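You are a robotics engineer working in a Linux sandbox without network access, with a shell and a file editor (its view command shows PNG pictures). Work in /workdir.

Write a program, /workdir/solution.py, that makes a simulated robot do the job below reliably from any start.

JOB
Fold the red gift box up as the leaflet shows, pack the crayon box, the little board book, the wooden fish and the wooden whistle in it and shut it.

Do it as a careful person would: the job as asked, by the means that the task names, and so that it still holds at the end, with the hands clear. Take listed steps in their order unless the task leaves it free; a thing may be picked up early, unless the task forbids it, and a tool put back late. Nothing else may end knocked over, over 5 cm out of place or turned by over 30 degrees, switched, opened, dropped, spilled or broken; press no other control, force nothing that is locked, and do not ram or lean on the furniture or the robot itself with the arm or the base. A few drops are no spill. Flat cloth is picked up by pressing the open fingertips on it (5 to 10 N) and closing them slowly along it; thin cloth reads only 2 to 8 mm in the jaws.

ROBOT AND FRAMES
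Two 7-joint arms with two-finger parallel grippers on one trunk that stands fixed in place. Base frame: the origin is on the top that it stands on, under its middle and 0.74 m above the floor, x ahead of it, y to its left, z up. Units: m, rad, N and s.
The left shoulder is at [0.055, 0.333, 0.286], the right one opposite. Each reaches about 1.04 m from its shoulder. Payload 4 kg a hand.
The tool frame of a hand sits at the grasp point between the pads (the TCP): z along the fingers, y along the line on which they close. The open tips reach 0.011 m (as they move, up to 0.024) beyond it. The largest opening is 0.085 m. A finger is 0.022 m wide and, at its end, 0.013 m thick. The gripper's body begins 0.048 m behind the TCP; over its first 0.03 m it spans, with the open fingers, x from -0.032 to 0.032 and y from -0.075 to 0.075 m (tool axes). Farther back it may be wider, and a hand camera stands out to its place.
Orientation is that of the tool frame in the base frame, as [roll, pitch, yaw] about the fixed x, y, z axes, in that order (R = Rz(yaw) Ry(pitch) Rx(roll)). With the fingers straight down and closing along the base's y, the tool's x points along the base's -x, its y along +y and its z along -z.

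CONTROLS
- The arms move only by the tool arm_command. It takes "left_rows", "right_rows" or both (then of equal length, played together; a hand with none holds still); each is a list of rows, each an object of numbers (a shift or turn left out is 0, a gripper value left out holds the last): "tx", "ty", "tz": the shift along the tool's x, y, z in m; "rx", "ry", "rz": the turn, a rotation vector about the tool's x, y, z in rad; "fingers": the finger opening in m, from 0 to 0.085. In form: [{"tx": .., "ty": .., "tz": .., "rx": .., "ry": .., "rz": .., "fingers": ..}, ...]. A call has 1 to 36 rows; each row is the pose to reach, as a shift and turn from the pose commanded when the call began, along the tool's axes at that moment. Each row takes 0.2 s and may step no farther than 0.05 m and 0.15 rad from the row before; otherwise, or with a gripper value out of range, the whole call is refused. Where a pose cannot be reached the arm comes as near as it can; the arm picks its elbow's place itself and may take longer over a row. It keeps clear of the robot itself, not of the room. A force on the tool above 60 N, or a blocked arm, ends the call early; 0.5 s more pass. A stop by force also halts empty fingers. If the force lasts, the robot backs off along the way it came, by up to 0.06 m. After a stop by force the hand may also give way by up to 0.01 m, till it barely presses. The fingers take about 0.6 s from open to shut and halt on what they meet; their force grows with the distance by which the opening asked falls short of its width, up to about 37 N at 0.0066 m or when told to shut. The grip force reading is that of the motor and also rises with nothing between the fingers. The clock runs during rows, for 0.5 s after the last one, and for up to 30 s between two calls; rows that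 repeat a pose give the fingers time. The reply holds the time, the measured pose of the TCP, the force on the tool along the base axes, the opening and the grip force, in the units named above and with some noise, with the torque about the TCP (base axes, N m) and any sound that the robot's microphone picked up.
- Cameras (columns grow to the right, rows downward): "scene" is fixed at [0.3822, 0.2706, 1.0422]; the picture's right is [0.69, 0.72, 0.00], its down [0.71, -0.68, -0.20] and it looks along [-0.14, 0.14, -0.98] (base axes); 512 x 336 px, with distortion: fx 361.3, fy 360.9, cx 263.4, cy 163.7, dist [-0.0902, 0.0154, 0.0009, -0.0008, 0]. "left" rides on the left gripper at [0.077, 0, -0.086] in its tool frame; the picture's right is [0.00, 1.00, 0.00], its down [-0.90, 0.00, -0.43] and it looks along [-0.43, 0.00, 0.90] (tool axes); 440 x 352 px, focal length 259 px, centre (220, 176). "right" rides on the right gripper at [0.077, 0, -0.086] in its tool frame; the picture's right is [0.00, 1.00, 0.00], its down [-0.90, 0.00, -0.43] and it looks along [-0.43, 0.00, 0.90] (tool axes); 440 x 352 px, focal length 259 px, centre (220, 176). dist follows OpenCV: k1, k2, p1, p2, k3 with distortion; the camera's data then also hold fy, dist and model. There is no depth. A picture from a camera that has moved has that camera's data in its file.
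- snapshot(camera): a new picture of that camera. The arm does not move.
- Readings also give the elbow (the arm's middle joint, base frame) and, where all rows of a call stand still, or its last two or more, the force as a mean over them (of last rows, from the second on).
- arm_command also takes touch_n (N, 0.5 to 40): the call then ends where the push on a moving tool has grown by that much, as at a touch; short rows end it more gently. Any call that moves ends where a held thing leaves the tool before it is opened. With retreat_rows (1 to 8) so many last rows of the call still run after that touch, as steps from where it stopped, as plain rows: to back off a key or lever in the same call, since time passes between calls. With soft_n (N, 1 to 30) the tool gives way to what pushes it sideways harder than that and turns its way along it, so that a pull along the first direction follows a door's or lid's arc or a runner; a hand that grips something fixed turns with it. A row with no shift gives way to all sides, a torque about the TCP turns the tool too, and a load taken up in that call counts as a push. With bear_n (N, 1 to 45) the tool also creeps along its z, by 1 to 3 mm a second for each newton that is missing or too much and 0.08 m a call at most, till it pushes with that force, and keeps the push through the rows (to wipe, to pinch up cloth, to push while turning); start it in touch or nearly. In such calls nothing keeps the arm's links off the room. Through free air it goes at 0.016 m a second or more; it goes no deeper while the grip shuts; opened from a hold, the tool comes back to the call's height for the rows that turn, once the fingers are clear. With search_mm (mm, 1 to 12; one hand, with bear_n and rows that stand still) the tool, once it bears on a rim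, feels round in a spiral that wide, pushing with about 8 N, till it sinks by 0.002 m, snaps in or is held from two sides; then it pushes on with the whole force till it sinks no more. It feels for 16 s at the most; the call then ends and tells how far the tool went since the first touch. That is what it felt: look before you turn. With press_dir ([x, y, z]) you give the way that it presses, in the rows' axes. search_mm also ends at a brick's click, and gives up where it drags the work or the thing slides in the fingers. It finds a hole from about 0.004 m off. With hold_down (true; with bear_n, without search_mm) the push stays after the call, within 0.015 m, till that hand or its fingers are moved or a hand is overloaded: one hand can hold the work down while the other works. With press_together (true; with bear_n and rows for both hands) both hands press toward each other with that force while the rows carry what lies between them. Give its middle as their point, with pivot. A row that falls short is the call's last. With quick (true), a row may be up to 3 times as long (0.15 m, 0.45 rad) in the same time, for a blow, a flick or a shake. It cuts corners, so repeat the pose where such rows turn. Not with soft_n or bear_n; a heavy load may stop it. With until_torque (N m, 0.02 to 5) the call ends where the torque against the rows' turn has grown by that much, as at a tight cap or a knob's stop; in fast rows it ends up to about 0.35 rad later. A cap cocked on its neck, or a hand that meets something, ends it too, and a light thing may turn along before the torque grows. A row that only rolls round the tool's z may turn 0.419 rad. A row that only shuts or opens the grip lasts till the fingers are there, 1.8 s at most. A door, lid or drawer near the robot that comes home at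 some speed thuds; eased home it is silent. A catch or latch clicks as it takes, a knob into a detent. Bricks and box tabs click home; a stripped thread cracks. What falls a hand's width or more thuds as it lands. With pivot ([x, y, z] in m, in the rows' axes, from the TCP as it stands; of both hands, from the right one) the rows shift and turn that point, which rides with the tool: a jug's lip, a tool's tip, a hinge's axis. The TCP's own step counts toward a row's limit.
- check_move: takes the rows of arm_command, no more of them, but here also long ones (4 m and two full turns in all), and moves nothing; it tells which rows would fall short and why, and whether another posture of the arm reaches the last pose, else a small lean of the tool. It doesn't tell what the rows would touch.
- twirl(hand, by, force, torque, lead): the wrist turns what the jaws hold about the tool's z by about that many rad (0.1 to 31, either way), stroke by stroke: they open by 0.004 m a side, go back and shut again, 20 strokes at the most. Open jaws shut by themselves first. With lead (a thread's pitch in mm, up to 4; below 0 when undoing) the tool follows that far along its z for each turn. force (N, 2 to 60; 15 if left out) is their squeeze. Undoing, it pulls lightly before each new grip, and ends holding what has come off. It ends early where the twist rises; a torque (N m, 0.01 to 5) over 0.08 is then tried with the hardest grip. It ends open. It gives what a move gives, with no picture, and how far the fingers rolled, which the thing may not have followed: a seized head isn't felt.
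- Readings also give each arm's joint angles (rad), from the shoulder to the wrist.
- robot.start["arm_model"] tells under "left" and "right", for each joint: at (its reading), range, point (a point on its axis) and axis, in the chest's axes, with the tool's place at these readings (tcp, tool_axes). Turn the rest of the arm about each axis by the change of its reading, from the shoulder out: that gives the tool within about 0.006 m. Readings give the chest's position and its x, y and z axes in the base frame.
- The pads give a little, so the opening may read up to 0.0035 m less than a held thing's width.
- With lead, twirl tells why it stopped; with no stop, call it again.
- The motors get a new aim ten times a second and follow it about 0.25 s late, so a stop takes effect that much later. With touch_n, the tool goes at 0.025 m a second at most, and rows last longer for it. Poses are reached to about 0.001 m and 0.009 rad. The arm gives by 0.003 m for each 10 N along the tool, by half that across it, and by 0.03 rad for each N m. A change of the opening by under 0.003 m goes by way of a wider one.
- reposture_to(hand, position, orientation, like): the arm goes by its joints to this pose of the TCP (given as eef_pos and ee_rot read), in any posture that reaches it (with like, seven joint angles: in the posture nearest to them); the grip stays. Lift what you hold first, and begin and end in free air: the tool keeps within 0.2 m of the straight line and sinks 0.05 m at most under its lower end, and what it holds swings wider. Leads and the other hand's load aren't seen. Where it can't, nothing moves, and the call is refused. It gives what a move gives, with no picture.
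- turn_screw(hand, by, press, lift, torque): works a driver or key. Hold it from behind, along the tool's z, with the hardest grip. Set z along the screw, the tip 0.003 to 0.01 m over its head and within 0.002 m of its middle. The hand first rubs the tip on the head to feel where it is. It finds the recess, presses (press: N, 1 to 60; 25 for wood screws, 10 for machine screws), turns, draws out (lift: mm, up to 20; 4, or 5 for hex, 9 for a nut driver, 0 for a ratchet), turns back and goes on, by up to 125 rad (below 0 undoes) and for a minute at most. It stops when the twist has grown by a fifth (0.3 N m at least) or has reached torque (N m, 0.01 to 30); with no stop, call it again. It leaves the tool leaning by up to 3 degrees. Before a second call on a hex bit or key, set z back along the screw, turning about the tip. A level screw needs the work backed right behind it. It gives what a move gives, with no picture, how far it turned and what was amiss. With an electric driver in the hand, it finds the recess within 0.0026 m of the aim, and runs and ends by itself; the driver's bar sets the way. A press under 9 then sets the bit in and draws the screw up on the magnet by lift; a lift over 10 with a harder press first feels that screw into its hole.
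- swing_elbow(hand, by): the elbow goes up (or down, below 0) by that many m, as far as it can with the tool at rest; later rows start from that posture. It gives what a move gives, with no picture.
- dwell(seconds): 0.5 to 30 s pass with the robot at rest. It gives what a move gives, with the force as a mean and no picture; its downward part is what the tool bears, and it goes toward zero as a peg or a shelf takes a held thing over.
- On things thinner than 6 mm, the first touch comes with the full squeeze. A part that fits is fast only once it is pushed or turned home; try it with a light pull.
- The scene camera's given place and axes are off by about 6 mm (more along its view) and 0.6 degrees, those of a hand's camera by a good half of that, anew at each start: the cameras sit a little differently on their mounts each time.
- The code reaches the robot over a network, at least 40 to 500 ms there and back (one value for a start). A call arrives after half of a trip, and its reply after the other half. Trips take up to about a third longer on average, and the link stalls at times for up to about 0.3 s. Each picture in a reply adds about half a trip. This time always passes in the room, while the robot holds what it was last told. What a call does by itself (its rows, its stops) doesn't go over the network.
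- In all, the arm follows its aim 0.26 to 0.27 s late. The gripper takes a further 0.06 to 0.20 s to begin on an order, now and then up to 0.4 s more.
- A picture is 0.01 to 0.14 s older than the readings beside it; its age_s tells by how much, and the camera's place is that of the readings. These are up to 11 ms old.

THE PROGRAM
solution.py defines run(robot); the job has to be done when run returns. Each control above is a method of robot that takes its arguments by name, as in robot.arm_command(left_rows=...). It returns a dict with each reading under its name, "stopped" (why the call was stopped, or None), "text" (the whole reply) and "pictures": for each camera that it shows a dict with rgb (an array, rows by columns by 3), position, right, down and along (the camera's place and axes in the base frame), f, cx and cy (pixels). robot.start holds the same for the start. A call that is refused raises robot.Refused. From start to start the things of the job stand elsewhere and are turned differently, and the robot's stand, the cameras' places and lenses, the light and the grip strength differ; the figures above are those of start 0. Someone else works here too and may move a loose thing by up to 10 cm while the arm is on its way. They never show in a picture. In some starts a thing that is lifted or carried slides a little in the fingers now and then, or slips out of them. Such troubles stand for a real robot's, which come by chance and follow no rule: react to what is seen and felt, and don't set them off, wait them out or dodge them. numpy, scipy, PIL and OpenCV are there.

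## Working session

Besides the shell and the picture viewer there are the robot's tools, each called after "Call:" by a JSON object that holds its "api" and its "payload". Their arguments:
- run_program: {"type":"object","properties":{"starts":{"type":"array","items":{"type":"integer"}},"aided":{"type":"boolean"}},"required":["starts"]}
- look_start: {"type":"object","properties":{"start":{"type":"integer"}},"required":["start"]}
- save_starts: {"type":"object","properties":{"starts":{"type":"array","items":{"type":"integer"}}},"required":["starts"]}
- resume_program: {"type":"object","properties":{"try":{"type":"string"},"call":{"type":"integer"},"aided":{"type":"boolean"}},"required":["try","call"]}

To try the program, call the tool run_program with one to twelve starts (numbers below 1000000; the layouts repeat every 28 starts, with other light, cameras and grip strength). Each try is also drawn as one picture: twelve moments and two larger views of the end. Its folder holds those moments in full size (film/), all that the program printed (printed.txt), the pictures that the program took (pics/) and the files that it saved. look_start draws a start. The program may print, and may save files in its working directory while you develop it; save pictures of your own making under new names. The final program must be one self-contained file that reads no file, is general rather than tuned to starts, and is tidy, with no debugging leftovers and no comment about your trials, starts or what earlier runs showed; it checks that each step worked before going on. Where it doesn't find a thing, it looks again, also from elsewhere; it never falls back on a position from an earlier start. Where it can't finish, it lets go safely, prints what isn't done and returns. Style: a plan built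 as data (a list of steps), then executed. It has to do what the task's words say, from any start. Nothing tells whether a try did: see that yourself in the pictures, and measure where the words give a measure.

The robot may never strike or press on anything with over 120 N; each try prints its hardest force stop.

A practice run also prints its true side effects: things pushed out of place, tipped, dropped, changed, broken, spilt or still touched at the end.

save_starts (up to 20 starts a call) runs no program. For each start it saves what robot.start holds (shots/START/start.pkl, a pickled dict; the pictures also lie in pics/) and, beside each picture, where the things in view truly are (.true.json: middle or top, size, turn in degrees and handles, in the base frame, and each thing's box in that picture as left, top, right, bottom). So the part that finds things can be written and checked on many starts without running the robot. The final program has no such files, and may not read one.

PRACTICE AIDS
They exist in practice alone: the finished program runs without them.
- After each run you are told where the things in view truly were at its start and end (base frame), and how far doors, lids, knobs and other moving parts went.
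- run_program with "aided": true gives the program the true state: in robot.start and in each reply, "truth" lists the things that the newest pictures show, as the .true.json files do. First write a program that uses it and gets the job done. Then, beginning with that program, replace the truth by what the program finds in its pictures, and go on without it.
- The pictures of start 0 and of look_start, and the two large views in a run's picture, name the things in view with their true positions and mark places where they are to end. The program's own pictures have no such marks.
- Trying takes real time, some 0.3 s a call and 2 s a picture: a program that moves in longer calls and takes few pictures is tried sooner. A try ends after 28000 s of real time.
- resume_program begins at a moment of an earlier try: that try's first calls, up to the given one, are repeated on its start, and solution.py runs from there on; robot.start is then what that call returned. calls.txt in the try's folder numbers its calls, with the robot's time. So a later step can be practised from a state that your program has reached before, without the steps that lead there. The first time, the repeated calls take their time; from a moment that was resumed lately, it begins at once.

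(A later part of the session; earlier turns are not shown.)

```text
truly, parts that move: red gift box right front ear turns from 90 (shut) to 0 (open) degrees: -0 at the start, -23 to 155.1 on the way, 89.5 at the end; red gift box right inner wall turns from 90 (shut) to 0 (open) degrees: 0 at the start, 0 to 105.7 on the way, 99.2 at the end; red gift box right wall top turns from 90 (shut) to 0 (open) degrees: 0 at the start, -0.5 to 81.7 on the way, 80 at the end; red gift box right outer wall turns from 90 (shut) to 0 (open) degrees: -0 at the start, -1.5 to 90.5 on the way, 89.6 at the end; red gift box left lid wing turns from 90 (shut) to 0 (open) degrees: 0 at the start, 0 to 154.4 on the way, 91.7 at the end; red gift box front wall turns from 90 (shut) to 0 (open) degrees: 0 at the start, 0 to 144.5 on the way, 89.7 at the end; red gift box left back ear turns from 90 (shut) to 0 (open) degrees: 0 at the start, -32.4 to 148.5 on the way, 89.5 at the end; red gift box right back ear turns from 90 (shut) to 0 (open) degrees: 0 at the start, -32.4 to 149.1 on the way, 89.5 at the end
Could not shut the lid: the card did not stay folded
Could not shut the lid: the card did not stay folded
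Could not shut the lid: the card did not stay folded
Could not shut the lid: the card did not stay folded
Could not shut the lid: the fingers met something on their way down
Could not shut the lid: the fingers met something on their way down
Not done: shut the lid

start 152: the program ran to its end; ended at 2065 s after 670 calls; force stops 0; side effects: none; picture: runs/083_start152/film.png
truly, at the start (base frame, m): red gift box middle [0.345, 0.333, 0.002], turned 88.0 degrees; crayon box middle [0.315, 0.676, 0.009], turned 62.0 degrees; red gift box inside top [0.341, 0.333, 0.003], turned 88.0 degrees; little board book middle [0.006, 0.707, 0.009], turned -1.0 degrees; wooden fish middle [0.141, 0.558, 0.009], turned -133.0 degrees; wooden whistle middle [0.402, 0.636, 0.009], turned 70.0 degrees; red gift box left inner wall middle [0.338, 0.14, 0.002], turned to 0.0 degrees (shut 90.0, open 0.0); red gift box left wall top middle [0.339, 0.172, 0.002], turned to 0.0 degrees (shut 90.0, open 0.0); red gift box left outer wall middle [0.34, 0.205, 0.002], turned to -0.0 degrees (shut 90.0, open 0.0); red gift box left front ear middle [0.428, 0.209, 0.002], turned to -0.0 degrees (shut 90.0, open 0.0); red gift box left back ear middle [0.254, 0.216, 0.002], turned to 0.0 degrees (shut 90.0, open 0.0); red gift box right inner wall middle [0.353, 0.526, 0.002], turned to 0.0 degrees (shut 90.0, open 0.0); red gift box left lid wing middle [0.165, 0.231, 0.002], turned to 0.0 degrees (shut 90.0, open 0.0); red gift box front wall middle [0.434, 0.33, 0.002], turned to 0.0 degrees (shut 90.0, open 0.0); red gift box right wall top middle [0.352, 0.494, 0.002], turned to 0.0 degrees (shut 90.0, open 0.0); red gift box right back ear middle [0.263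, 0.458, 0.002], turned to 0.0 degrees (shut 90.0, open 0.0)
truly, at the end (base frame, m): red gift box right wall top middle [0.298, -0.004, 0.061], turned to 83.0 degrees (shut 90.0, open 0.0); red gift box left wall top middle [0.243, 0.178, 0.061], turned to 81.3 degrees (shut 90.0, open 0.0); red gift box right lid wing middle [0.295, 0.006, 0.037], turned to 96.6 degrees (shut 90.0, open 0.0); red gift box right inner wall middle [0.297, -0.001, 0.032], turned to 96.2 degrees (shut 90.0, open 0.0); red gift box right outer wall middle [0.299, -0.008, 0.031], turned to 89.6 degrees (shut 90.0, open 0.0); red gift box lid middle [0.271, 0.087, 0.058], turned to 91.0 degrees (shut 90.0, open 0.0); red gift box left lid wing middle [0.246, 0.17, 0.036], turned to 91.3 degrees (shut 90.0, open 0.0); red gift box left inner wall middle [0.244, 0.174, 0.033], turned to 97.9 degrees (shut 90.0, open 0.0); red gift box left outer wall middle [0.242, 0.181, 0.031], turned to 89.6 degrees (shut 90.0, open 0.0); red gift box back wall middle [0.326, 0.104, 0.031], turned to 91.3 degrees (shut 90.0, open 0.0); red gift box front wall middle [0.214, 0.07, 0.031], turned to 89.0 degrees (shut 90.0, open 0.0); pillar middle [0.225, -0.365, 0.083], turned 90.0 degrees; small candle middle [0.285, -0.355, 0.036], turned 90.0 degrees
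truly, parts that move: red gift box left inner wall turns from 90 (shut) to 0 (open) degrees: 0 at the start, 0 to 107.5 on the way, 97.9 at the end; red gift box left wall top turns from 90 (shut) to 0 (open) degrees: 0 at the start, 0 to 92.1 on the way, 81.3 at the end; red gift box left outer wall turns from 90 (shut) to 0 (open) degrees: -0 at the start, -0 to 90.4 on the way, 89.6 at the end; red gift box left front ear turns from 90 (shut) to 0 (open) degrees: -0 at the start, -19.8 to 149.6 on the way, 89.5 at the end; red gift box left back ear turns from 90 (shut) to 0 (open) degrees: 0 at the start, -27.8 to 149.9 on the way, 89.5 at the end; red gift box right inner wall turns from 90 (shut) to 0 (open) degrees: 0 at the start, 0 to 107.3 on the way, 96.2 at the end; red gift box left lid wing turns from 90 (shut) to 0 (open) degrees: 0 at the start, -0.2 to 157.2 on the way, 91.3 at the end; red gift box front wall turns from 90 (shut) to 0 (open) degrees: 0 at the start, 0 to 144.9 on the way, 89 at the end
Could not pack the crayon box: the left hand was stopped: stopped in row 17 (left hand): the held thing left the tool; the commanded pose is now the measured one
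Could not pack the board book: the left hand was stopped: stopped in row 13 (left hand): the held thing left the tool; the commanded pose is now the measured one
Could not pack the board book: the left hand was stopped: stopped in row 11 (left hand): the held thing left the tool; the commanded pose is now the measured one
The box is folded, packed and shut.

start 146: the program ran to its end; ended at 723 s after 277 calls; force stops 0; side effects: none; picture: runs/083_start146/film.png
truly, at the start (base frame, m): red gift box middle [0.205, -0.218, 0.002], turned 78.0 degrees; crayon box middle [0.389, -0.652, 0.009], turned -117.0 degrees; red gift box inside top [0.201, -0.217, 0.003], turned 78.0 degrees; little board book middle [0.393, -0.259, 0.009], turned -123.0 degrees; wooden fish middle [0.509, -0.441, 0.009], turned -134.0 degrees; wooden whistle middle [0.378, -0.405, 0.009], turned -130.0 degrees; gift box leaflet middle [0.422, -0.011, 0.133], turned -51.0 degrees; red gift box right front ear middle [0.314, -0.117, 0.002], turned to -0.0 degrees (shut 90.0, open 0.0); red gift box right inner wall middle [0.243, -0.029, 0.002], turned to 0.0 degrees (shut 90.0, open 0.0); red gift box right wall top middle [0.237, -0.06, 0.002], turned to 0.0 degrees (shut 90.0, open 0.0); red gift box right outer wall middle [0.23, -0.093, 0.002], turned to -0.0 degrees (shut 90.0, open 0.0); red gift box right back ear middle [0.144, -0.082, 0.002], turned to 0.0 degrees (shut 90.0, open 0.0); red gift box front wall middle [0.291, -0.236, 0.002], turned to 0.0 degrees (shut 90.0, open 0.0); red gift box back wall middle [0.118, -0.2, 0.002], turned to -0.0 degrees (shut 90.0, open 0.0); red gift box right lid wing middle [0.054, -0.076, 0.002], turned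 to 0.0 degrees (shut 90.0, open 0.0); red gift box left front ear middle [0.266, -0.354, 0.002], turned to -0.0 degrees (shut 90.0, open 0.0)
truly, at the end (base frame, m): red gift box middle [0.151, -0.206, 0.002], turned 81.0 degrees; crayon box middle [0.06, 0.17, 0.009], turned -30.0 degrees; red gift box inside top [0.147, -0.205, 0.003], turned 81.0 degrees; little board book middle [0.336, -0.211, 0.009], turned -123.0 degrees; wooden fish middle [0.566, -0.316, 0.009], turned 60.0 degrees; wooden whistle middle [0.378, -0.405, 0.009], turned -130.0 degrees; gift box leaflet middle [0.422, -0.011, 0.133], turned -51.0 degrees; red gift box left front ear middle [0.198, -0.335, 0.029], turned to -9.5 degrees (shut 90.0, open 0.0); red gift box right front ear middle [0.234, -0.097, 0.029], turned to -9.5 degrees (shut 90.0, open 0.0); red gift box front wall middle [0.212, -0.215, 0.031], turned to 86.0 degrees (shut 90.0, open 0.0); red gift box left wall top middle [0.127, -0.365, 0.002], turned to -0.0 degrees (shut 90.0, open 0.0); red gift box right inner wall middle [0.181, -0.015, 0.002], turned to -0.0 degrees (shut 90.0, open 0.0); red gift box left inner wall middle [0.122, -0.397, 0.002], turned to -0.0 degrees (shut 90.0, open 0.0); red gift box left outer wall middle [0.132, -0.333, 0.002], turned to 0.0 degrees (shut 90.0, open 0.0); red gift box right wall top middle [0.176, -0.047, 0.002], turned to 0.0 degrees (shut 90.0, open 0.0); red gift box right outer wall middle [0.171, -0.08, 0.002], turned to 0.0 degrees (shut 90.0, open 0.0)
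truly, parts that move: red gift box right front ear turns from 90 (shut) to 0 (open) degrees: -0 at the start, -21.9 to -0 on the way, -9.5 at the end; red gift box right inner wall turns from 90 (shut) to 0 (open) degrees: 0 at the start, 0 to 0 on the way, -0 at the end; red gift box right wall top turns from 90 (shut) to 0 (open) degrees: 0 at the start, 0 to 0 on the way, 0 at the end; red gift box right outer wall turns from 90 (shut) to 0 (open) degrees: -0 at the start, -0 to 0.2 on the way, 0 at the end; red gift box right back ear turns from 90 (shut) to 0 (open) degrees: 0 at the start, 0 to 0.1 on the way, 0.1 at the end; red gift box front wall turns from 90 (shut) to 0 (open) degrees: 0 at the start, 0 to 144.1 on the way, 86 at the end; red gift box back wall turns from 90 (shut) to 0 (open) degrees: -0 at the start, -0 to -0 on the way, 0 at the end; red gift box right lid wing turns from 90 (shut) to 0 (open) degrees: 0 at the start, 0 to 0.1 on the way, 0.1 at the end
Could not raise the back wall: the board book is not between the fingers
Could not raise the back wall: no free way for the left hand
Could not raise the back wall: no free way for the left hand
Could not raise the back wall: no free way for the left hand
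Could not raise the back wall: no free way for the left hand
Could not raise the back wall: no free way for the left hand
Not done: raise the back wall; fold the right ears in; fold the left ears in; roll the right wall over its ears and lock it; roll the left wall over its ears and lock it; pack the crayon box; pack the board book; pack the wooden fish; pack the wooden whistle; fold the lid's right wing; fold the lid's left wing; fold the tuck flap; shut the lid

start 166: the program ran to its end; ended at 2266 s after 794 calls; force stops 0; side effects: none; picture: runs/083_start166/film.png
truly, at the start (base frame, m): red gift box middle [0.162, 0.135, 0.002], turned 28.0 degrees; crayon box middle [0.026, -0.121, 0.009], turned 143.0 degrees; red gift box inside top [0.16, 0.139, 0.003], turned 28.0 degrees; little board book middle [0.229, -0.079, 0.009], turned 5.0 degrees; wooden fish middle [0.287, -0.307, 0.009], turned -19.0 degrees; wooden whistle middle [0.323, -0.016, 0.009], turned -135.0 degrees; gift box leaflet middle [0.492, 0.083, 0.133], turned -90.0 degrees; red gift box right front ear middle [0.309, 0.115, 0.002], turned to -0.0 degrees (shut 90.0, open 0.0); red gift box right inner wall middle [0.333, 0.225, 0.002], turned to 0.0 degrees (shut 90.0, open 0.0); red gift box right wall top middle [0.304, 0.21, 0.002], turned to 0.0 degrees (shut 90.0, open 0.0); red gift box right outer wall middle [0.275, 0.195, 0.002], turned to -0.0 degrees (shut 90.0, open 0.0); red gift box front wall middle [0.203, 0.057, 0.002], turned to 0.0 degrees (shut 90.0, open 0.0); red gift box right back ear middle [0.228, 0.269, 0.002], turned to 0.0 degrees (shut 90.0, open 0.0); red gift box back wall middle [0.12, 0.214, 0.002], turned to -0.0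 degrees (shut 90.0, open 0.0); red gift box right lid wing middle [0.176, 0.342, 0.002], turned to 0.0 degrees (shut 90.0, open 0.0)
truly, at the end (base frame, m): red gift box right wall top middle [0.156, -0.197, 0.061], turned to 81.3 degrees (shut 90.0, open 0.0); red gift box lid middle [0.218, -0.126, 0.058], turned to 91.0 degrees (shut 90.0, open 0.0); red gift box right lid wing middle [0.162, -0.19, 0.036], turned to 94.2 degrees (shut 90.0, open 0.0); red gift box right inner wall middle [0.158, -0.194, 0.033], turned to 97.9 degrees (shut 90.0, open 0.0); red gift box right outer wall middle [0.153, -0.2, 0.031], turned to 89.6 degrees (shut 90.0, open 0.0); red gift box front wall middle [0.174, -0.086, 0.031], turned to 89.1 degrees (shut 90.0, open 0.0); red gift box tuck flap middle [0.176, -0.088, 0.03], turned to 88.6 degrees (shut 90.0, open 0.0); red gift box left wall top middle [0.281, -0.054, 0.061], turned to 81.8 degrees (shut 90.0, open 0.0); red gift box back wall middle [0.262, -0.164, 0.031], turned to 91.3 degrees (shut 90.0, open 0.0); red gift box left lid wing middle [0.274, -0.062, 0.037], turned to 96.2 degrees (shut 90.0, open 0.0); gift box leaflet middle [0.492, 0.083, 0.133], turned -90.0 degrees; red gift box left inner wall middle [0.278, -0.057, 0.032], turned to 97.4 degrees (shut 90.0, open 0.0); red gift box left outer wall middle [0.283, -0.051, 0.031], turned to 89.6 degrees (shut 90.0, open 0.0)
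truly, parts that move: red gift box right front ear turns from 90 (shut) to 0 (open) degrees: -0 at the start, -17.5 to 153.8 on the way, 89.5 at the end; red gift box right inner wall turns from 90 (shut) to 0 (open) degrees: 0 at the start, -1.6 to 107.5 on the way, 97.9 at the end; red gift box right wall top turns from 90 (shut) to 0 (open) degrees: 0 at the start, 0 to 92.2 on the way, 81.3 at the end; red gift box right outer wall turns from 90 (shut) to 0 (open) degrees: -0 at the start, -0.3 to 90.4 on the way, 89.6 at the end; red gift box front wall turns from 90 (shut) to 0 (open) degrees: 0 at the start, 0 to 142.5 on the way, 89.1 at the end; red gift box right back ear turns from 90 (shut) to 0 (open) degrees: 0 at the start, -25.1 to 146.6 on the way, 89.5 at the end; red gift box back wall turns from 90 (shut) to 0 (open) degrees: -0 at the start, -1.3 to 146.6 on the way, 91.3 at the end; red gift box right lid wing turns from 90 (shut) to 0 (open) degrees: 0 at the start, -0.3 to 158.9 on the way, 94.2 at the end
Could not raise the back wall: the card did not stay folded
Could not roll the right wall over its ears and lock it: the card did not lock
The box is folded, packed and shut.

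start 162: the program ran to its end; ended at 454 s after 195 calls; force stops 0; side effects: none; picture: runs/083_start162/film.png
truly, at the start (base frame, m): red gift box middle [0.183, -0.099, 0.002], turned 59.0 degrees; crayon box middle [0.279, 0.279, 0.009], turned -106.0 degrees; red gift box inside top [0.179, -0.097, 0.003], turned 59.0 degrees; little board book middle [0.151, 0.196, 0.009], turned 5.0 degrees; wooden fish middle [0.031, 0.213, 0.009], turned -70.0 degrees; wooden whistle middle [0.197, 0.326, 0.009], turned -78.0 degrees; red gift box right front ear middle [0.319, -0.039, 0.002], turned to -0.0 degrees (shut 90.0, open 0.0); red gift box right inner wall middle [0.281, 0.068, 0.002], turned to 0.0 degrees (shut 90.0, open 0.0); red gift box right wall top middle [0.265, 0.04, 0.002], turned to 0.0 degrees (shut 90.0, open 0.0); red gift box right outer wall middle [0.248, 0.011, 0.002], turned to -0.0 degrees (shut 90.0, open 0.0); red gift box front wall middle [0.259, -0.144, 0.002], turned to 0.0 degrees (shut 90.0, open 0.0); red gift box right back ear middle [0.169, 0.05, 0.002], turned to 0.0 degrees (shut 90.0, open 0.0); red gift box back wall middle [0.106, -0.054, 0.002], turned to -0.0 degrees (shut 90.0, open 0.0); red gift box right lid wing middle [0.086, 0.085, 0.002], turned to 0.0 degrees (shut 90.0, open 0.0); red gift box left front ear middle [0.196, -0.247, 0.002], turned to -0.0 degrees (shut 90.0, open 0.0)
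truly, at the end (base frame, m): red gift box middle [0.183, -0.099, 0.002], turned 59.0 degrees; crayon box middle [0.279, 0.279, 0.009], turned -106.0 degrees; red gift box inside top [0.179, -0.097, 0.003], turned 59.0 degrees; little board book middle [0.151, 0.196, 0.009], turned 5.0 degrees; wooden fish middle [0.031, 0.213, 0.009], turned -70.0 degrees; wooden whistle middle [0.197, 0.326, 0.009], turned -78.0 degrees; red gift box left front ear middle [0.196, -0.247, 0.002], turned to -0.0 degrees (shut 90.0, open 0.0); red gift box front wall middle [0.259, -0.144, 0.002], turned to 0.0 degrees (shut 90.0, open 0.0); red gift box right inner wall middle [0.281, 0.068, 0.002], turned to 0.0 degrees (shut 90.0, open 0.0); red gift box left outer wall middle [0.118, -0.209, 0.002], turned to -0.0 degrees (shut 90.0, open 0.0); red gift box left wall top middle [0.101, -0.237, 0.002], turned to 0.0 degrees (shut 90.0, open 0.0); red gift box left inner wall middle [0.084, -0.265, 0.002], turned to 0.0 degrees (shut 90.0, open 0.0); red gift box right back ear middle [0.169, 0.05, 0.002], turned to 0.0 degrees (shut 90.0, open 0.0); red gift box right outer wall middle [0.248, 0.011, 0.002], turned to -0.0 degrees (shut 90.0, open 0.0); red gift box right lid wing middle [0.086, 0.085, 0.002], turned to 0.0 degrees (shut 90.0, open 0.0); red gift box right front ear middle [0.319, -0.039, 0.002], turned to -0.0 degrees (shut 90.0, open 0.0)
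truly, parts that move: red gift box right front ear turns from 90 (shut) to 0 (open) degrees: -0 at the start, -0 to -0 on the way, -0 at the end; red gift box right inner wall turns from 90 (shut) to 0 (open) degrees: 0 at the start, 0 to 0 on the way, 0 at the end; red gift box right wall top turns from 90 (shut) to 0 (open) degrees: 0 at the start, 0 to 0 on the way, 0 at the end; red gift box right outer wall turns from 90 (shut) to 0 (open) degrees: -0 at the start, -0 to -0 on the way, -0 at the end; red gift box front wall turns from 90 (shut) to 0 (open) degrees: 0 at the start, 0 to 0 on the way, 0 at the end; red gift box right back ear turns from 90 (shut) to 0 (open) degrees: 0 at the start, 0 to 0 on the way, 0 at the end; red gift box back wall turns from 90 (shut) to 0 (open) degrees: -0 at the start, -0 to -0 on the way, -0 at the end; red gift box right lid wing turns from 90 (shut) to 0 (open) degrees: 0 at the start, 0 to 0 on the way, 0 at the end
Could not find the things: the table's edge was not seen
Could not find the things: the table's edge was not seen
Could not raise the front wall: no place for the box suits the arms
Could not raise the front wall: no place for the box suits the arms
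Could not raise the front wall: no place for the box suits the arms
Could not raise the front wall: no place for the box suits the arms
Could not raise the front wall: no place for the box suits the arms
Could not raise the front wall: no place for the box suits the arms
Not done: raise the front wall; raise the back wall; fold the right ears in; fold the left ears in; roll the right wall over its ears and lock it; roll the left wall over its ears and lock it; pack the crayon box; pack the board book; pack the wooden fish; pack the wooden whistle; fold the lid's right wing; fold the lid's left wing; fold the tuck flap; shut the lid
```

```bash
cd /workdir && cp solution.py solution_083.py && cp -r parts parts_083 && wc -l parts/* && ls runs/083_start145 runs/083_start162 && ls runs/083_start145/pics | wc -l && cat harness.py dev_all.py
```

```text
   172 parts/1_geometry.py
    97 parts/2_card.py
    89 parts/3_arm.py
   188 parts/4_body.py
   179 parts/5_sight.py
    86 parts/6_room.py
   292 parts/7_strokes.py
   252 parts/8_planner.py
   555 parts/9a_job.py
    50 parts/9b_plan.py
  1960 total
runs/083_start145:
calls.txt
film
film.png
pics
printed.txt
solution.py

runs/083_start162:
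calls.txt
film
film.png
pics
printed.txt
solution.py
250
"""dev wrapper: logs to log.txt in the run folder, saves state_<step>.pkl for resuming"""
import sys,time,pickle,traceback,builtins
sys.path.insert(0,'/workdir')
import gift as G
from gift import *
np.set_printoptions(precision=4,suppress=True,linewidth=220)
NAMES={'crayon box':'crayon box','board book':'little board book','wooden fish':'wooden fish','wooden whistle':'wooden whistle'}
LOG=None; SPY=None
def log(*a):
    LOG.write(f'[{SPY.n}] '+' '.join(str(x) for x in a)+'\n'); LOG.flush()
def short(k): return ''.join(w[0] for w in k.split()) if isinstance(k,str) else ('r' if k[1]>0 else 'l')+''.join(w[0] for w in k[0].split())
def angs(A,m=2.5): return ' '.join(f'{short(k)}={v:.0f}' for k,v in A.items() if abs(v)>=m)
class Spy:
    def __init__(s,robot,n=0):
        s.r=robot; s.start=robot.start; s.Refused=robot.Refused; s.n=n; s.T={}; s.note(robot.start); s.npic=0
    def note(s,r):
        for t in (r.get('truth') or []): s.T[t['name'].replace('red gift box ','')]=t
    def __getattr__(s,name):
        def f(**k):
            r=getattr(s.r,name)(**k); s.n+=1; s.note(r)
            if name=='snapshot': s.npic+=1
            if name in ('arm_command','dwell') and JOB and JOB[0].eyes.place is not None: trace(s,r,k)
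            if r.get('stopped') and 'touch_n' not in k: log('   STOP',r['stopped'][:110])
            for l in r['text'].split('\n'):
                if 'short' in l: log('   SHORT',l[:220])
                if 'heard' in l: log('   SOUND',l[:100])
            return r
        return f
    def place(s,near=None):
        if 'red gift box' not in s.T: return None
        b=s.T['red gift box']; y=b['yaw']
        if near is not None and abs(wrap(y-near.numbers[2]))>90: y+=180
        return Place(*b['centre'][:2],y)
    def now(s): return ' '.join(''.join(w[0] for w in n.split())+'=%d'%round(t['now']) for n,t in s.T.items() if 'now' in t and abs(t['now'])>2.5)
    def err(s,P):
        T=s.place(P)
        return '' if T is None else 'err(u,v,yaw) %.1f %.1f %.1f'%(*(1000*T.local(P.p)[:2]),wrap(P.numbers[2]-T.numbers[2]))
JOB=[];TR=None;LASTT={}
def trace(s,r,k):
    P=JOB[0].eyes.place; h='left' if 'left_rows' in k else 'right' if 'right_rows' in k else LASTT.get('h','left'); LASTT['h']=h
    R=Rotation.from_euler('xyz',r[h+'_ee_rot']).as_matrix(); o=max(r[h+'_opening'],0); tip=P.local(vec(*r[h+'_eef_pos'])+R[:,2]*reach(min(o,.085)))
    ch=[]
    for w in [''.join(x[0] for x in n.split())+'=%d'%round(t['now']) for n,t in s.T.items() if 'now' in t]:
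        a,v=w.split('=')
        if abs(LASTT.get(a,0)-int(v))>1: ch.append(w); LASTT[a]=int(v)
    F=lambda h: ' '.join('%d'%round(x) for x in vec(*r[h+'_contact_force'])@P.R)
    TR.write('[%d] %s %s o%.1f F(%s) Fo(%s) %s %s%s\n'%(s.n,h[0],' '.join('%.0f'%(1000*x) for x in tip),1000*o,F(h),F(other(h)),' '.join(ch),s.err(P)[12:],' STOP' if r.get('stopped') else '')); TR.flush()
def after(cls,name,say):
    f=getattr(cls,name)
    def g(self,*a,**k):
        t=time.process_time()
        try: r=f(self,*a,**k)
        except Failed:
            if name=='check_box': log('  FAILED check_box',say(self,None,*a))
            raise
        m=say(self,r,*a)
        if m is not None: log(' ',name,m,'(%.0fs)'%(time.process_time()-t) if time.process_time()-t>5 else '')
        return r
    setattr(cls,name,g)
def toyerr(name,P):
    t=SPY.T.get(NAMES[name])
    if P is None: return f'{name} none'
    return f'{name} {P.numbers}'+('' if t is None else ' err %.1f %.1f yaw %.0f'%(*(1000*P.local(vec(*t['centre']))[:2]),wrap(2*(P.numbers[2]-t['yaw']))/2))
LASTA={}
def diff(now):
    out=[]
    for w in now.split():
        k,v=w.split('=')
        if abs(LASTA.get(k,0)-int(v))>2: out.append(w); LASTA[k]=int(v)
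    return ' '.join(out)
TN={'front':'front wall','back':'back wall','lid':'lid','tuck':'tuck flap','front ear':'front ear','back ear':'back ear','wing':'lid wing','outer':'outer wall','top':'wall top','inner':'inner wall'}
def TRUE(k):
    n=TN[k] if isinstance(k,str) else ('right ' if k[1]>0 else 'left ')+TN[k[0]]
    return SPY.T.get(n,{}).get('now',0)
def hook():
    G.print=lambda *a: (log('PRINT',*a),builtins.print(*a))
    after(Eyes,'look',lambda e,r,*a: f'{np.round(e.place.numbers,3)} {SPY.err(e.place)} | {angs({k:v for k,v in r.items() if abs(v-TRUE(k))>6},0)} | T {diff(SPY.now())}')
    after(Eyes,'survey',lambda e,r: f'{e.place.numbers} {SPY.err(e.place)} sides {[(round(float(np.degrees(np.arctan2(o[1],o[0])))),round(float(d),3)) for o,d in e.room.sides]}')
    after(Eyes,'spot_toy',lambda e,r,p,name,*a: toyerr(name,r)+' scores %s'%np.round(SCORES[-2:],2))
    after(Eyes,'check_box',lambda e,r,h: f'q={FITS[-1][2]:.2f} d={np.round(1000*e.place.local(FITS[-1][0].p)[:2],1)} {wrap(FITS[-1][0].numbers[2]-e.place.numbers[2]):.1f} {SPY.err(e.place)}')
    def dev(b,h): return norm(b.arm[h].posture(*b.pose(h)[:2])[1]-b.last[h+'_elbow'])
    cl=Body.call
    def call(b,name,**k):
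        d0={h:dev(b,h) for h in HANDS}; r=cl(b,name,**k)
        for h in HANDS:
            if abs(dev(b,h)-d0[h])>0.03 and ELBOW: log('     elbow',name[:5],h[0],'%.2f->%.2f'%(d0[h],dev(b,h)),'J3 %.2f J6 %.2f J7 %.2f'%tuple(b.last[h+'_joint angles'][i] for i in (2,5,6)))
        return r
    Body.call=call
    tv=Body.travel
    def travel(b,h,goal,*a,**k):
        try: return tv(b,h,goal,*a,**k)
        except Failed as e: log('   TRAVELFAIL',h,np.round(goal.p,3),'j0 %.0f'%np.degrees(b.arm[h].chart(goal)[4]),'from',np.round(b.pose(h).p,3),'other',np.round(b.pose(other(h)).p,3),e); raise
    Body.travel=travel
    after(Body,'wait',lambda b,r,s: f'{s} '+diff(SPY.now()) if s>2 else None)
    after(Planner,'destination',lambda p,r,*a: '%.2f '%r[0]+' ; '.join(f'{h} {len(pl)} -> {pl[-1].numbers}' for h,_,pl in r[1] or []))
    after(Planner,'setting_aside',lambda p,r,n,*a: f'{n} {r[0]:.2f} {r[1].hand} {r[1].way[1].p}')
    ss=G.slot_shifts
    def slot_shifts(*a):
        r=ss(*a); log('  slot_shifts',[np.round(1000*x).tolist() for x in r]); return r
    G.slot_shifts=slot_shifts
    after(Job,'put_down',lambda j,r,*a: None if r else 'MET SOMETHING')
    after(Planner,'drawing',lambda p,r,*a: f'{r[0]:.2f} {r[1]} lean {np.degrees(np.arccos(-r[2][1].R[2,2])):.0f} by {r[3]}')
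    after(Eyes,'toy_in_box',lambda e,r,n: f'{n} {e.packed[n].numbers if r else None} score {SCORES[-1]:.2f} true '+(str(SPY.place(e.place).local(vec(*SPY.T[NAMES[n]]["centre"]))) if NAMES[n] in SPY.T else ''))
    after(Job,'holds',lambda j,r,h,n: f'{r} {j.body.opening(h):.4f}')
    after(Job,'nip',lambda j,r,h: f'{h} {j.body.opening(h):.4f}')
    def chosen(j,r,states,rate):
        here=j.eyes.place.numbers[None]
        return f'{here[0]} {r[0]} cost {rate(here)[0][0]:.2f} lying {j.planner.lying(here,states)[0]:.2f}'
    after(Job,'bring_box',chosen)
    st,mm,fc=G.search_toy,G.mismatch,G.fit_card
    def search_toy(*a,**k):
        r=st(*a,**k); SCORES.append(r[1]); return r
    def mismatch(*a):
        r=mm(*a); MIS.append(int(r)); return r
    def fit(p,pl,A,*a,**k):
        r=fc(p,pl,A,*a,**k); FITS.append(r)
        if len(p)>1: log('      fit q=%.2f mis=%d'%(r[2],mm(p,*r[:2])),angs({k:v for k,v in r[1].items() if abs(v-A.get(k,0))>4}))
        return r
    G.search_toy,G.mismatch,G.fit_card=search_toy,mismatch,fit
ELBOW=False;FITS=[];SCORES=[];MIS=[]
KEEP=('packed','lens','place','angles','toys','overview','ours')
def save(job,name):
    e=job.eyes; d={k:getattr(e,k) for k in KEEP}; ov=d.pop('overview'); import os,gzip
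    if not os.path.exists('overview.gz'): pickle.dump(ov[-2:],gzip.open('overview.gz','wb',1))
    pickle.dump((d,e.room.__dict__,job.body.aim,SPY.n,SPY.T),gzip.open(name,'wb',1))
def restore(job,path):
    import gzip,os; d,room,aim,n,T=pickle.load(gzip.open(path,'rb')); d['overview']=pickle.load(gzip.open(os.path.dirname(path)+'/overview.gz','rb')); job.eyes.__dict__.update(d); job.room.__dict__.update(room); job.body.aim={h:opened(job.body.pose(h),aim[h].opening) for h in HANDS}; SPY.n=n; SPY.T={**T,**SPY.T}
def begin(robot,state=None):
    global LOG,SPY,TR
    TR=open('trace.txt','w')
    LOG=open('log.txt','w'); SPY=Spy(robot); hook()
    if state and 'arm_model' not in robot.start:
        SPY.start=dict(pickle.load(open('/workdir/shots/0/start.pkl','rb')),**robot.start)
    job=Job(SPY); JOB.append(job)
    if state: restore(job,'/workdir/runs/'+state)
    return job,SPY
def steps(job,first=0,last=99):
    for k,step in list(enumerate(G.PLAN))[first:last+1]:
        t=time.process_time(); log('STEP',k,step.name)
        try: ok=G.carry_out(job,step)
        except Exception: log(traceback.format_exc()); raise
        log('END',k,ok,'cpu %.0f'%(time.process_time()-t),'pics',SPY.npic,'t %.0f'%job.body.last['time_s'])
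        if not ok: print('FAILED at',k,step.name); return False
        save(job,f'state_{k}.pkl')
    return True
def verbose(job,names=None):
    b=job.body; f=b.play
    def play(hand,poses,**o):
        r=f(hand,poses,**o); P=job.eyes.place; p=b.pose(hand); tip=P.local(p.p+p.R[:,2]*reach(p.opening))
        now=' '.join(w for w in SPY.now().split() if names is None or w.split('=')[0] in names)
        t=SPY.T.get('red gift box')
        log('    ',hand[0],'tip',np.round(1000*tip,1),'o %.1f'%(1000*b.opening(hand)),'F',np.round(b.force(hand)@P.R,0),'Fo',np.round(b.force(other(hand))@P.R,0),now,SPY.err(P),t and t['tilt']); return r
    b.play=play
def verbose_in(job,step_idx,names):
    """log the moves of the working hand during one step's perform"""
    f=job.perform
    def perform(*a):
        old=job.body.play; verbose(job,names)
        try: return f(*a)
        finally: job.body.play=old
    job.perform=perform
def fine(job):
    """one call per waypoint"""
    b=job.body; m=b.move
    def move(hand,way,step=0.045,carrying=False):
        if len(way)<14 and step<0.02:
            for p in way: m(hand,[p],step,carrying)
        else: m(hand,way,step,carrying)
    b.move=move
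import sys; sys.path.insert(0,'/workdir')
from harness import *
def run(robot):
    job,spy=begin(robot)
    steps(job,0)
```

View /workdir/runs/083_start145/film.png

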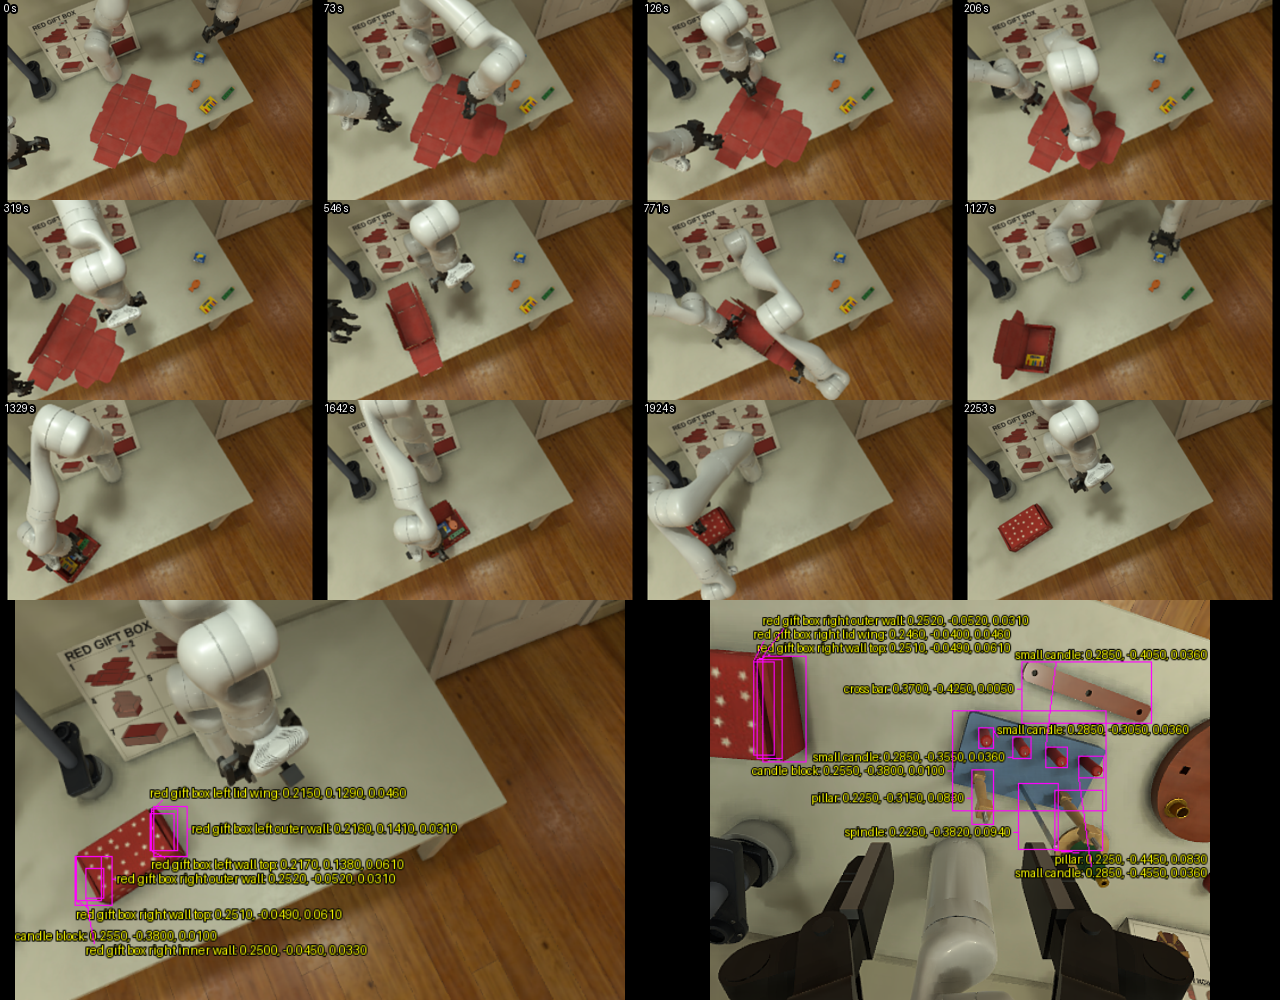

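```bash
cd /workdir && cat parts/9b_plan.py
```

```text
# ------------------------------------------------------------------------------------------------ the plan
Step = namedtuple("Step", "name action toy methods furthest resting besides tolerance seen_from clicks", defaults=[None] * 8)
SIDE_NAMES = {1: "right", -1: "left"}
ATTEMPTS = 6


def fold(name, methods, furthest, resting, besides=(), tolerance=20, seen_from=0, clicks=False):
    """A fold: the ways of doing it, how far its creases are bent, the angles at which they and others then rest."""
    return Step(name, Job.fold, None, methods, furthest, resting, dict(besides), tolerance, seen_from, clicks)


def both(crease, angle):
    return {(crease, side): angle for side in SIDES}


PLAN = [
    Step("find the things", Job.survey),
    fold("raise the front wall", [front_wall(u) for u in (0.035, -0.035, 0.07, -0.07)], {"front": 150}, {"front": 86}, both("front ear", -10)),
    fold("raise the back wall", [back_wall(side) for side in SIDES], {"back": 150}, {"back": 84}, both("back ear", -16)),
    *[fold(f"fold the {SIDE_NAMES[side]} ears in", [ears(side)], {("front ear", side): 90, ("back ear", side): 90},
           {("front ear", side): 89, ("back ear", side): 89}, tolerance=30, seen_from=90) for side in SIDES],
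    *[fold(f"roll the {SIDE_NAMES[side]} wall over its ears and lock it", [side_wall(side, side == SIDES[0])], {("outer", side): 90},
           {("outer", side): 90, ("top", side): 82, ("inner", side): 98}, {"front": 90, "back": 88}, clicks=True) for side in SIDES],
    *[Step(f"pack the {name}", Job.pack, name) for name in TOYS],
    *[fold(f"fold the lid's {SIDE_NAMES[side]} wing", [wing(side)], {("wing", side): 90}, {("wing", side): 93}) for side in SIDES],
    fold("fold the tuck flap", [tuck_flap(side) for side in SIDES], {"tuck": 110}, {"tuck": 68}),
    fold("shut the lid", [lid()], {"lid": 90}, {"lid": 91, "tuck": 89}, tolerance=15),
]


def carry_out(job, step):
    for attempt in range(ATTEMPTS):
        try:
            step.action(job, step, attempt > 0)
            return True
        except Failed as trouble:
            print(f"Could not {step.name}: {trouble}")
            job.let_go()
            if attempt:
                job.stand_back()
    return False


def run(robot):
    job = Job(robot)
    for number, step in enumerate(PLAN):
        if not carry_out(job, step):
            print("Not done: " + "; ".join(step.name for step in PLAN[number:]))
            return
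    print("The box is folded, packed and shut.")
```

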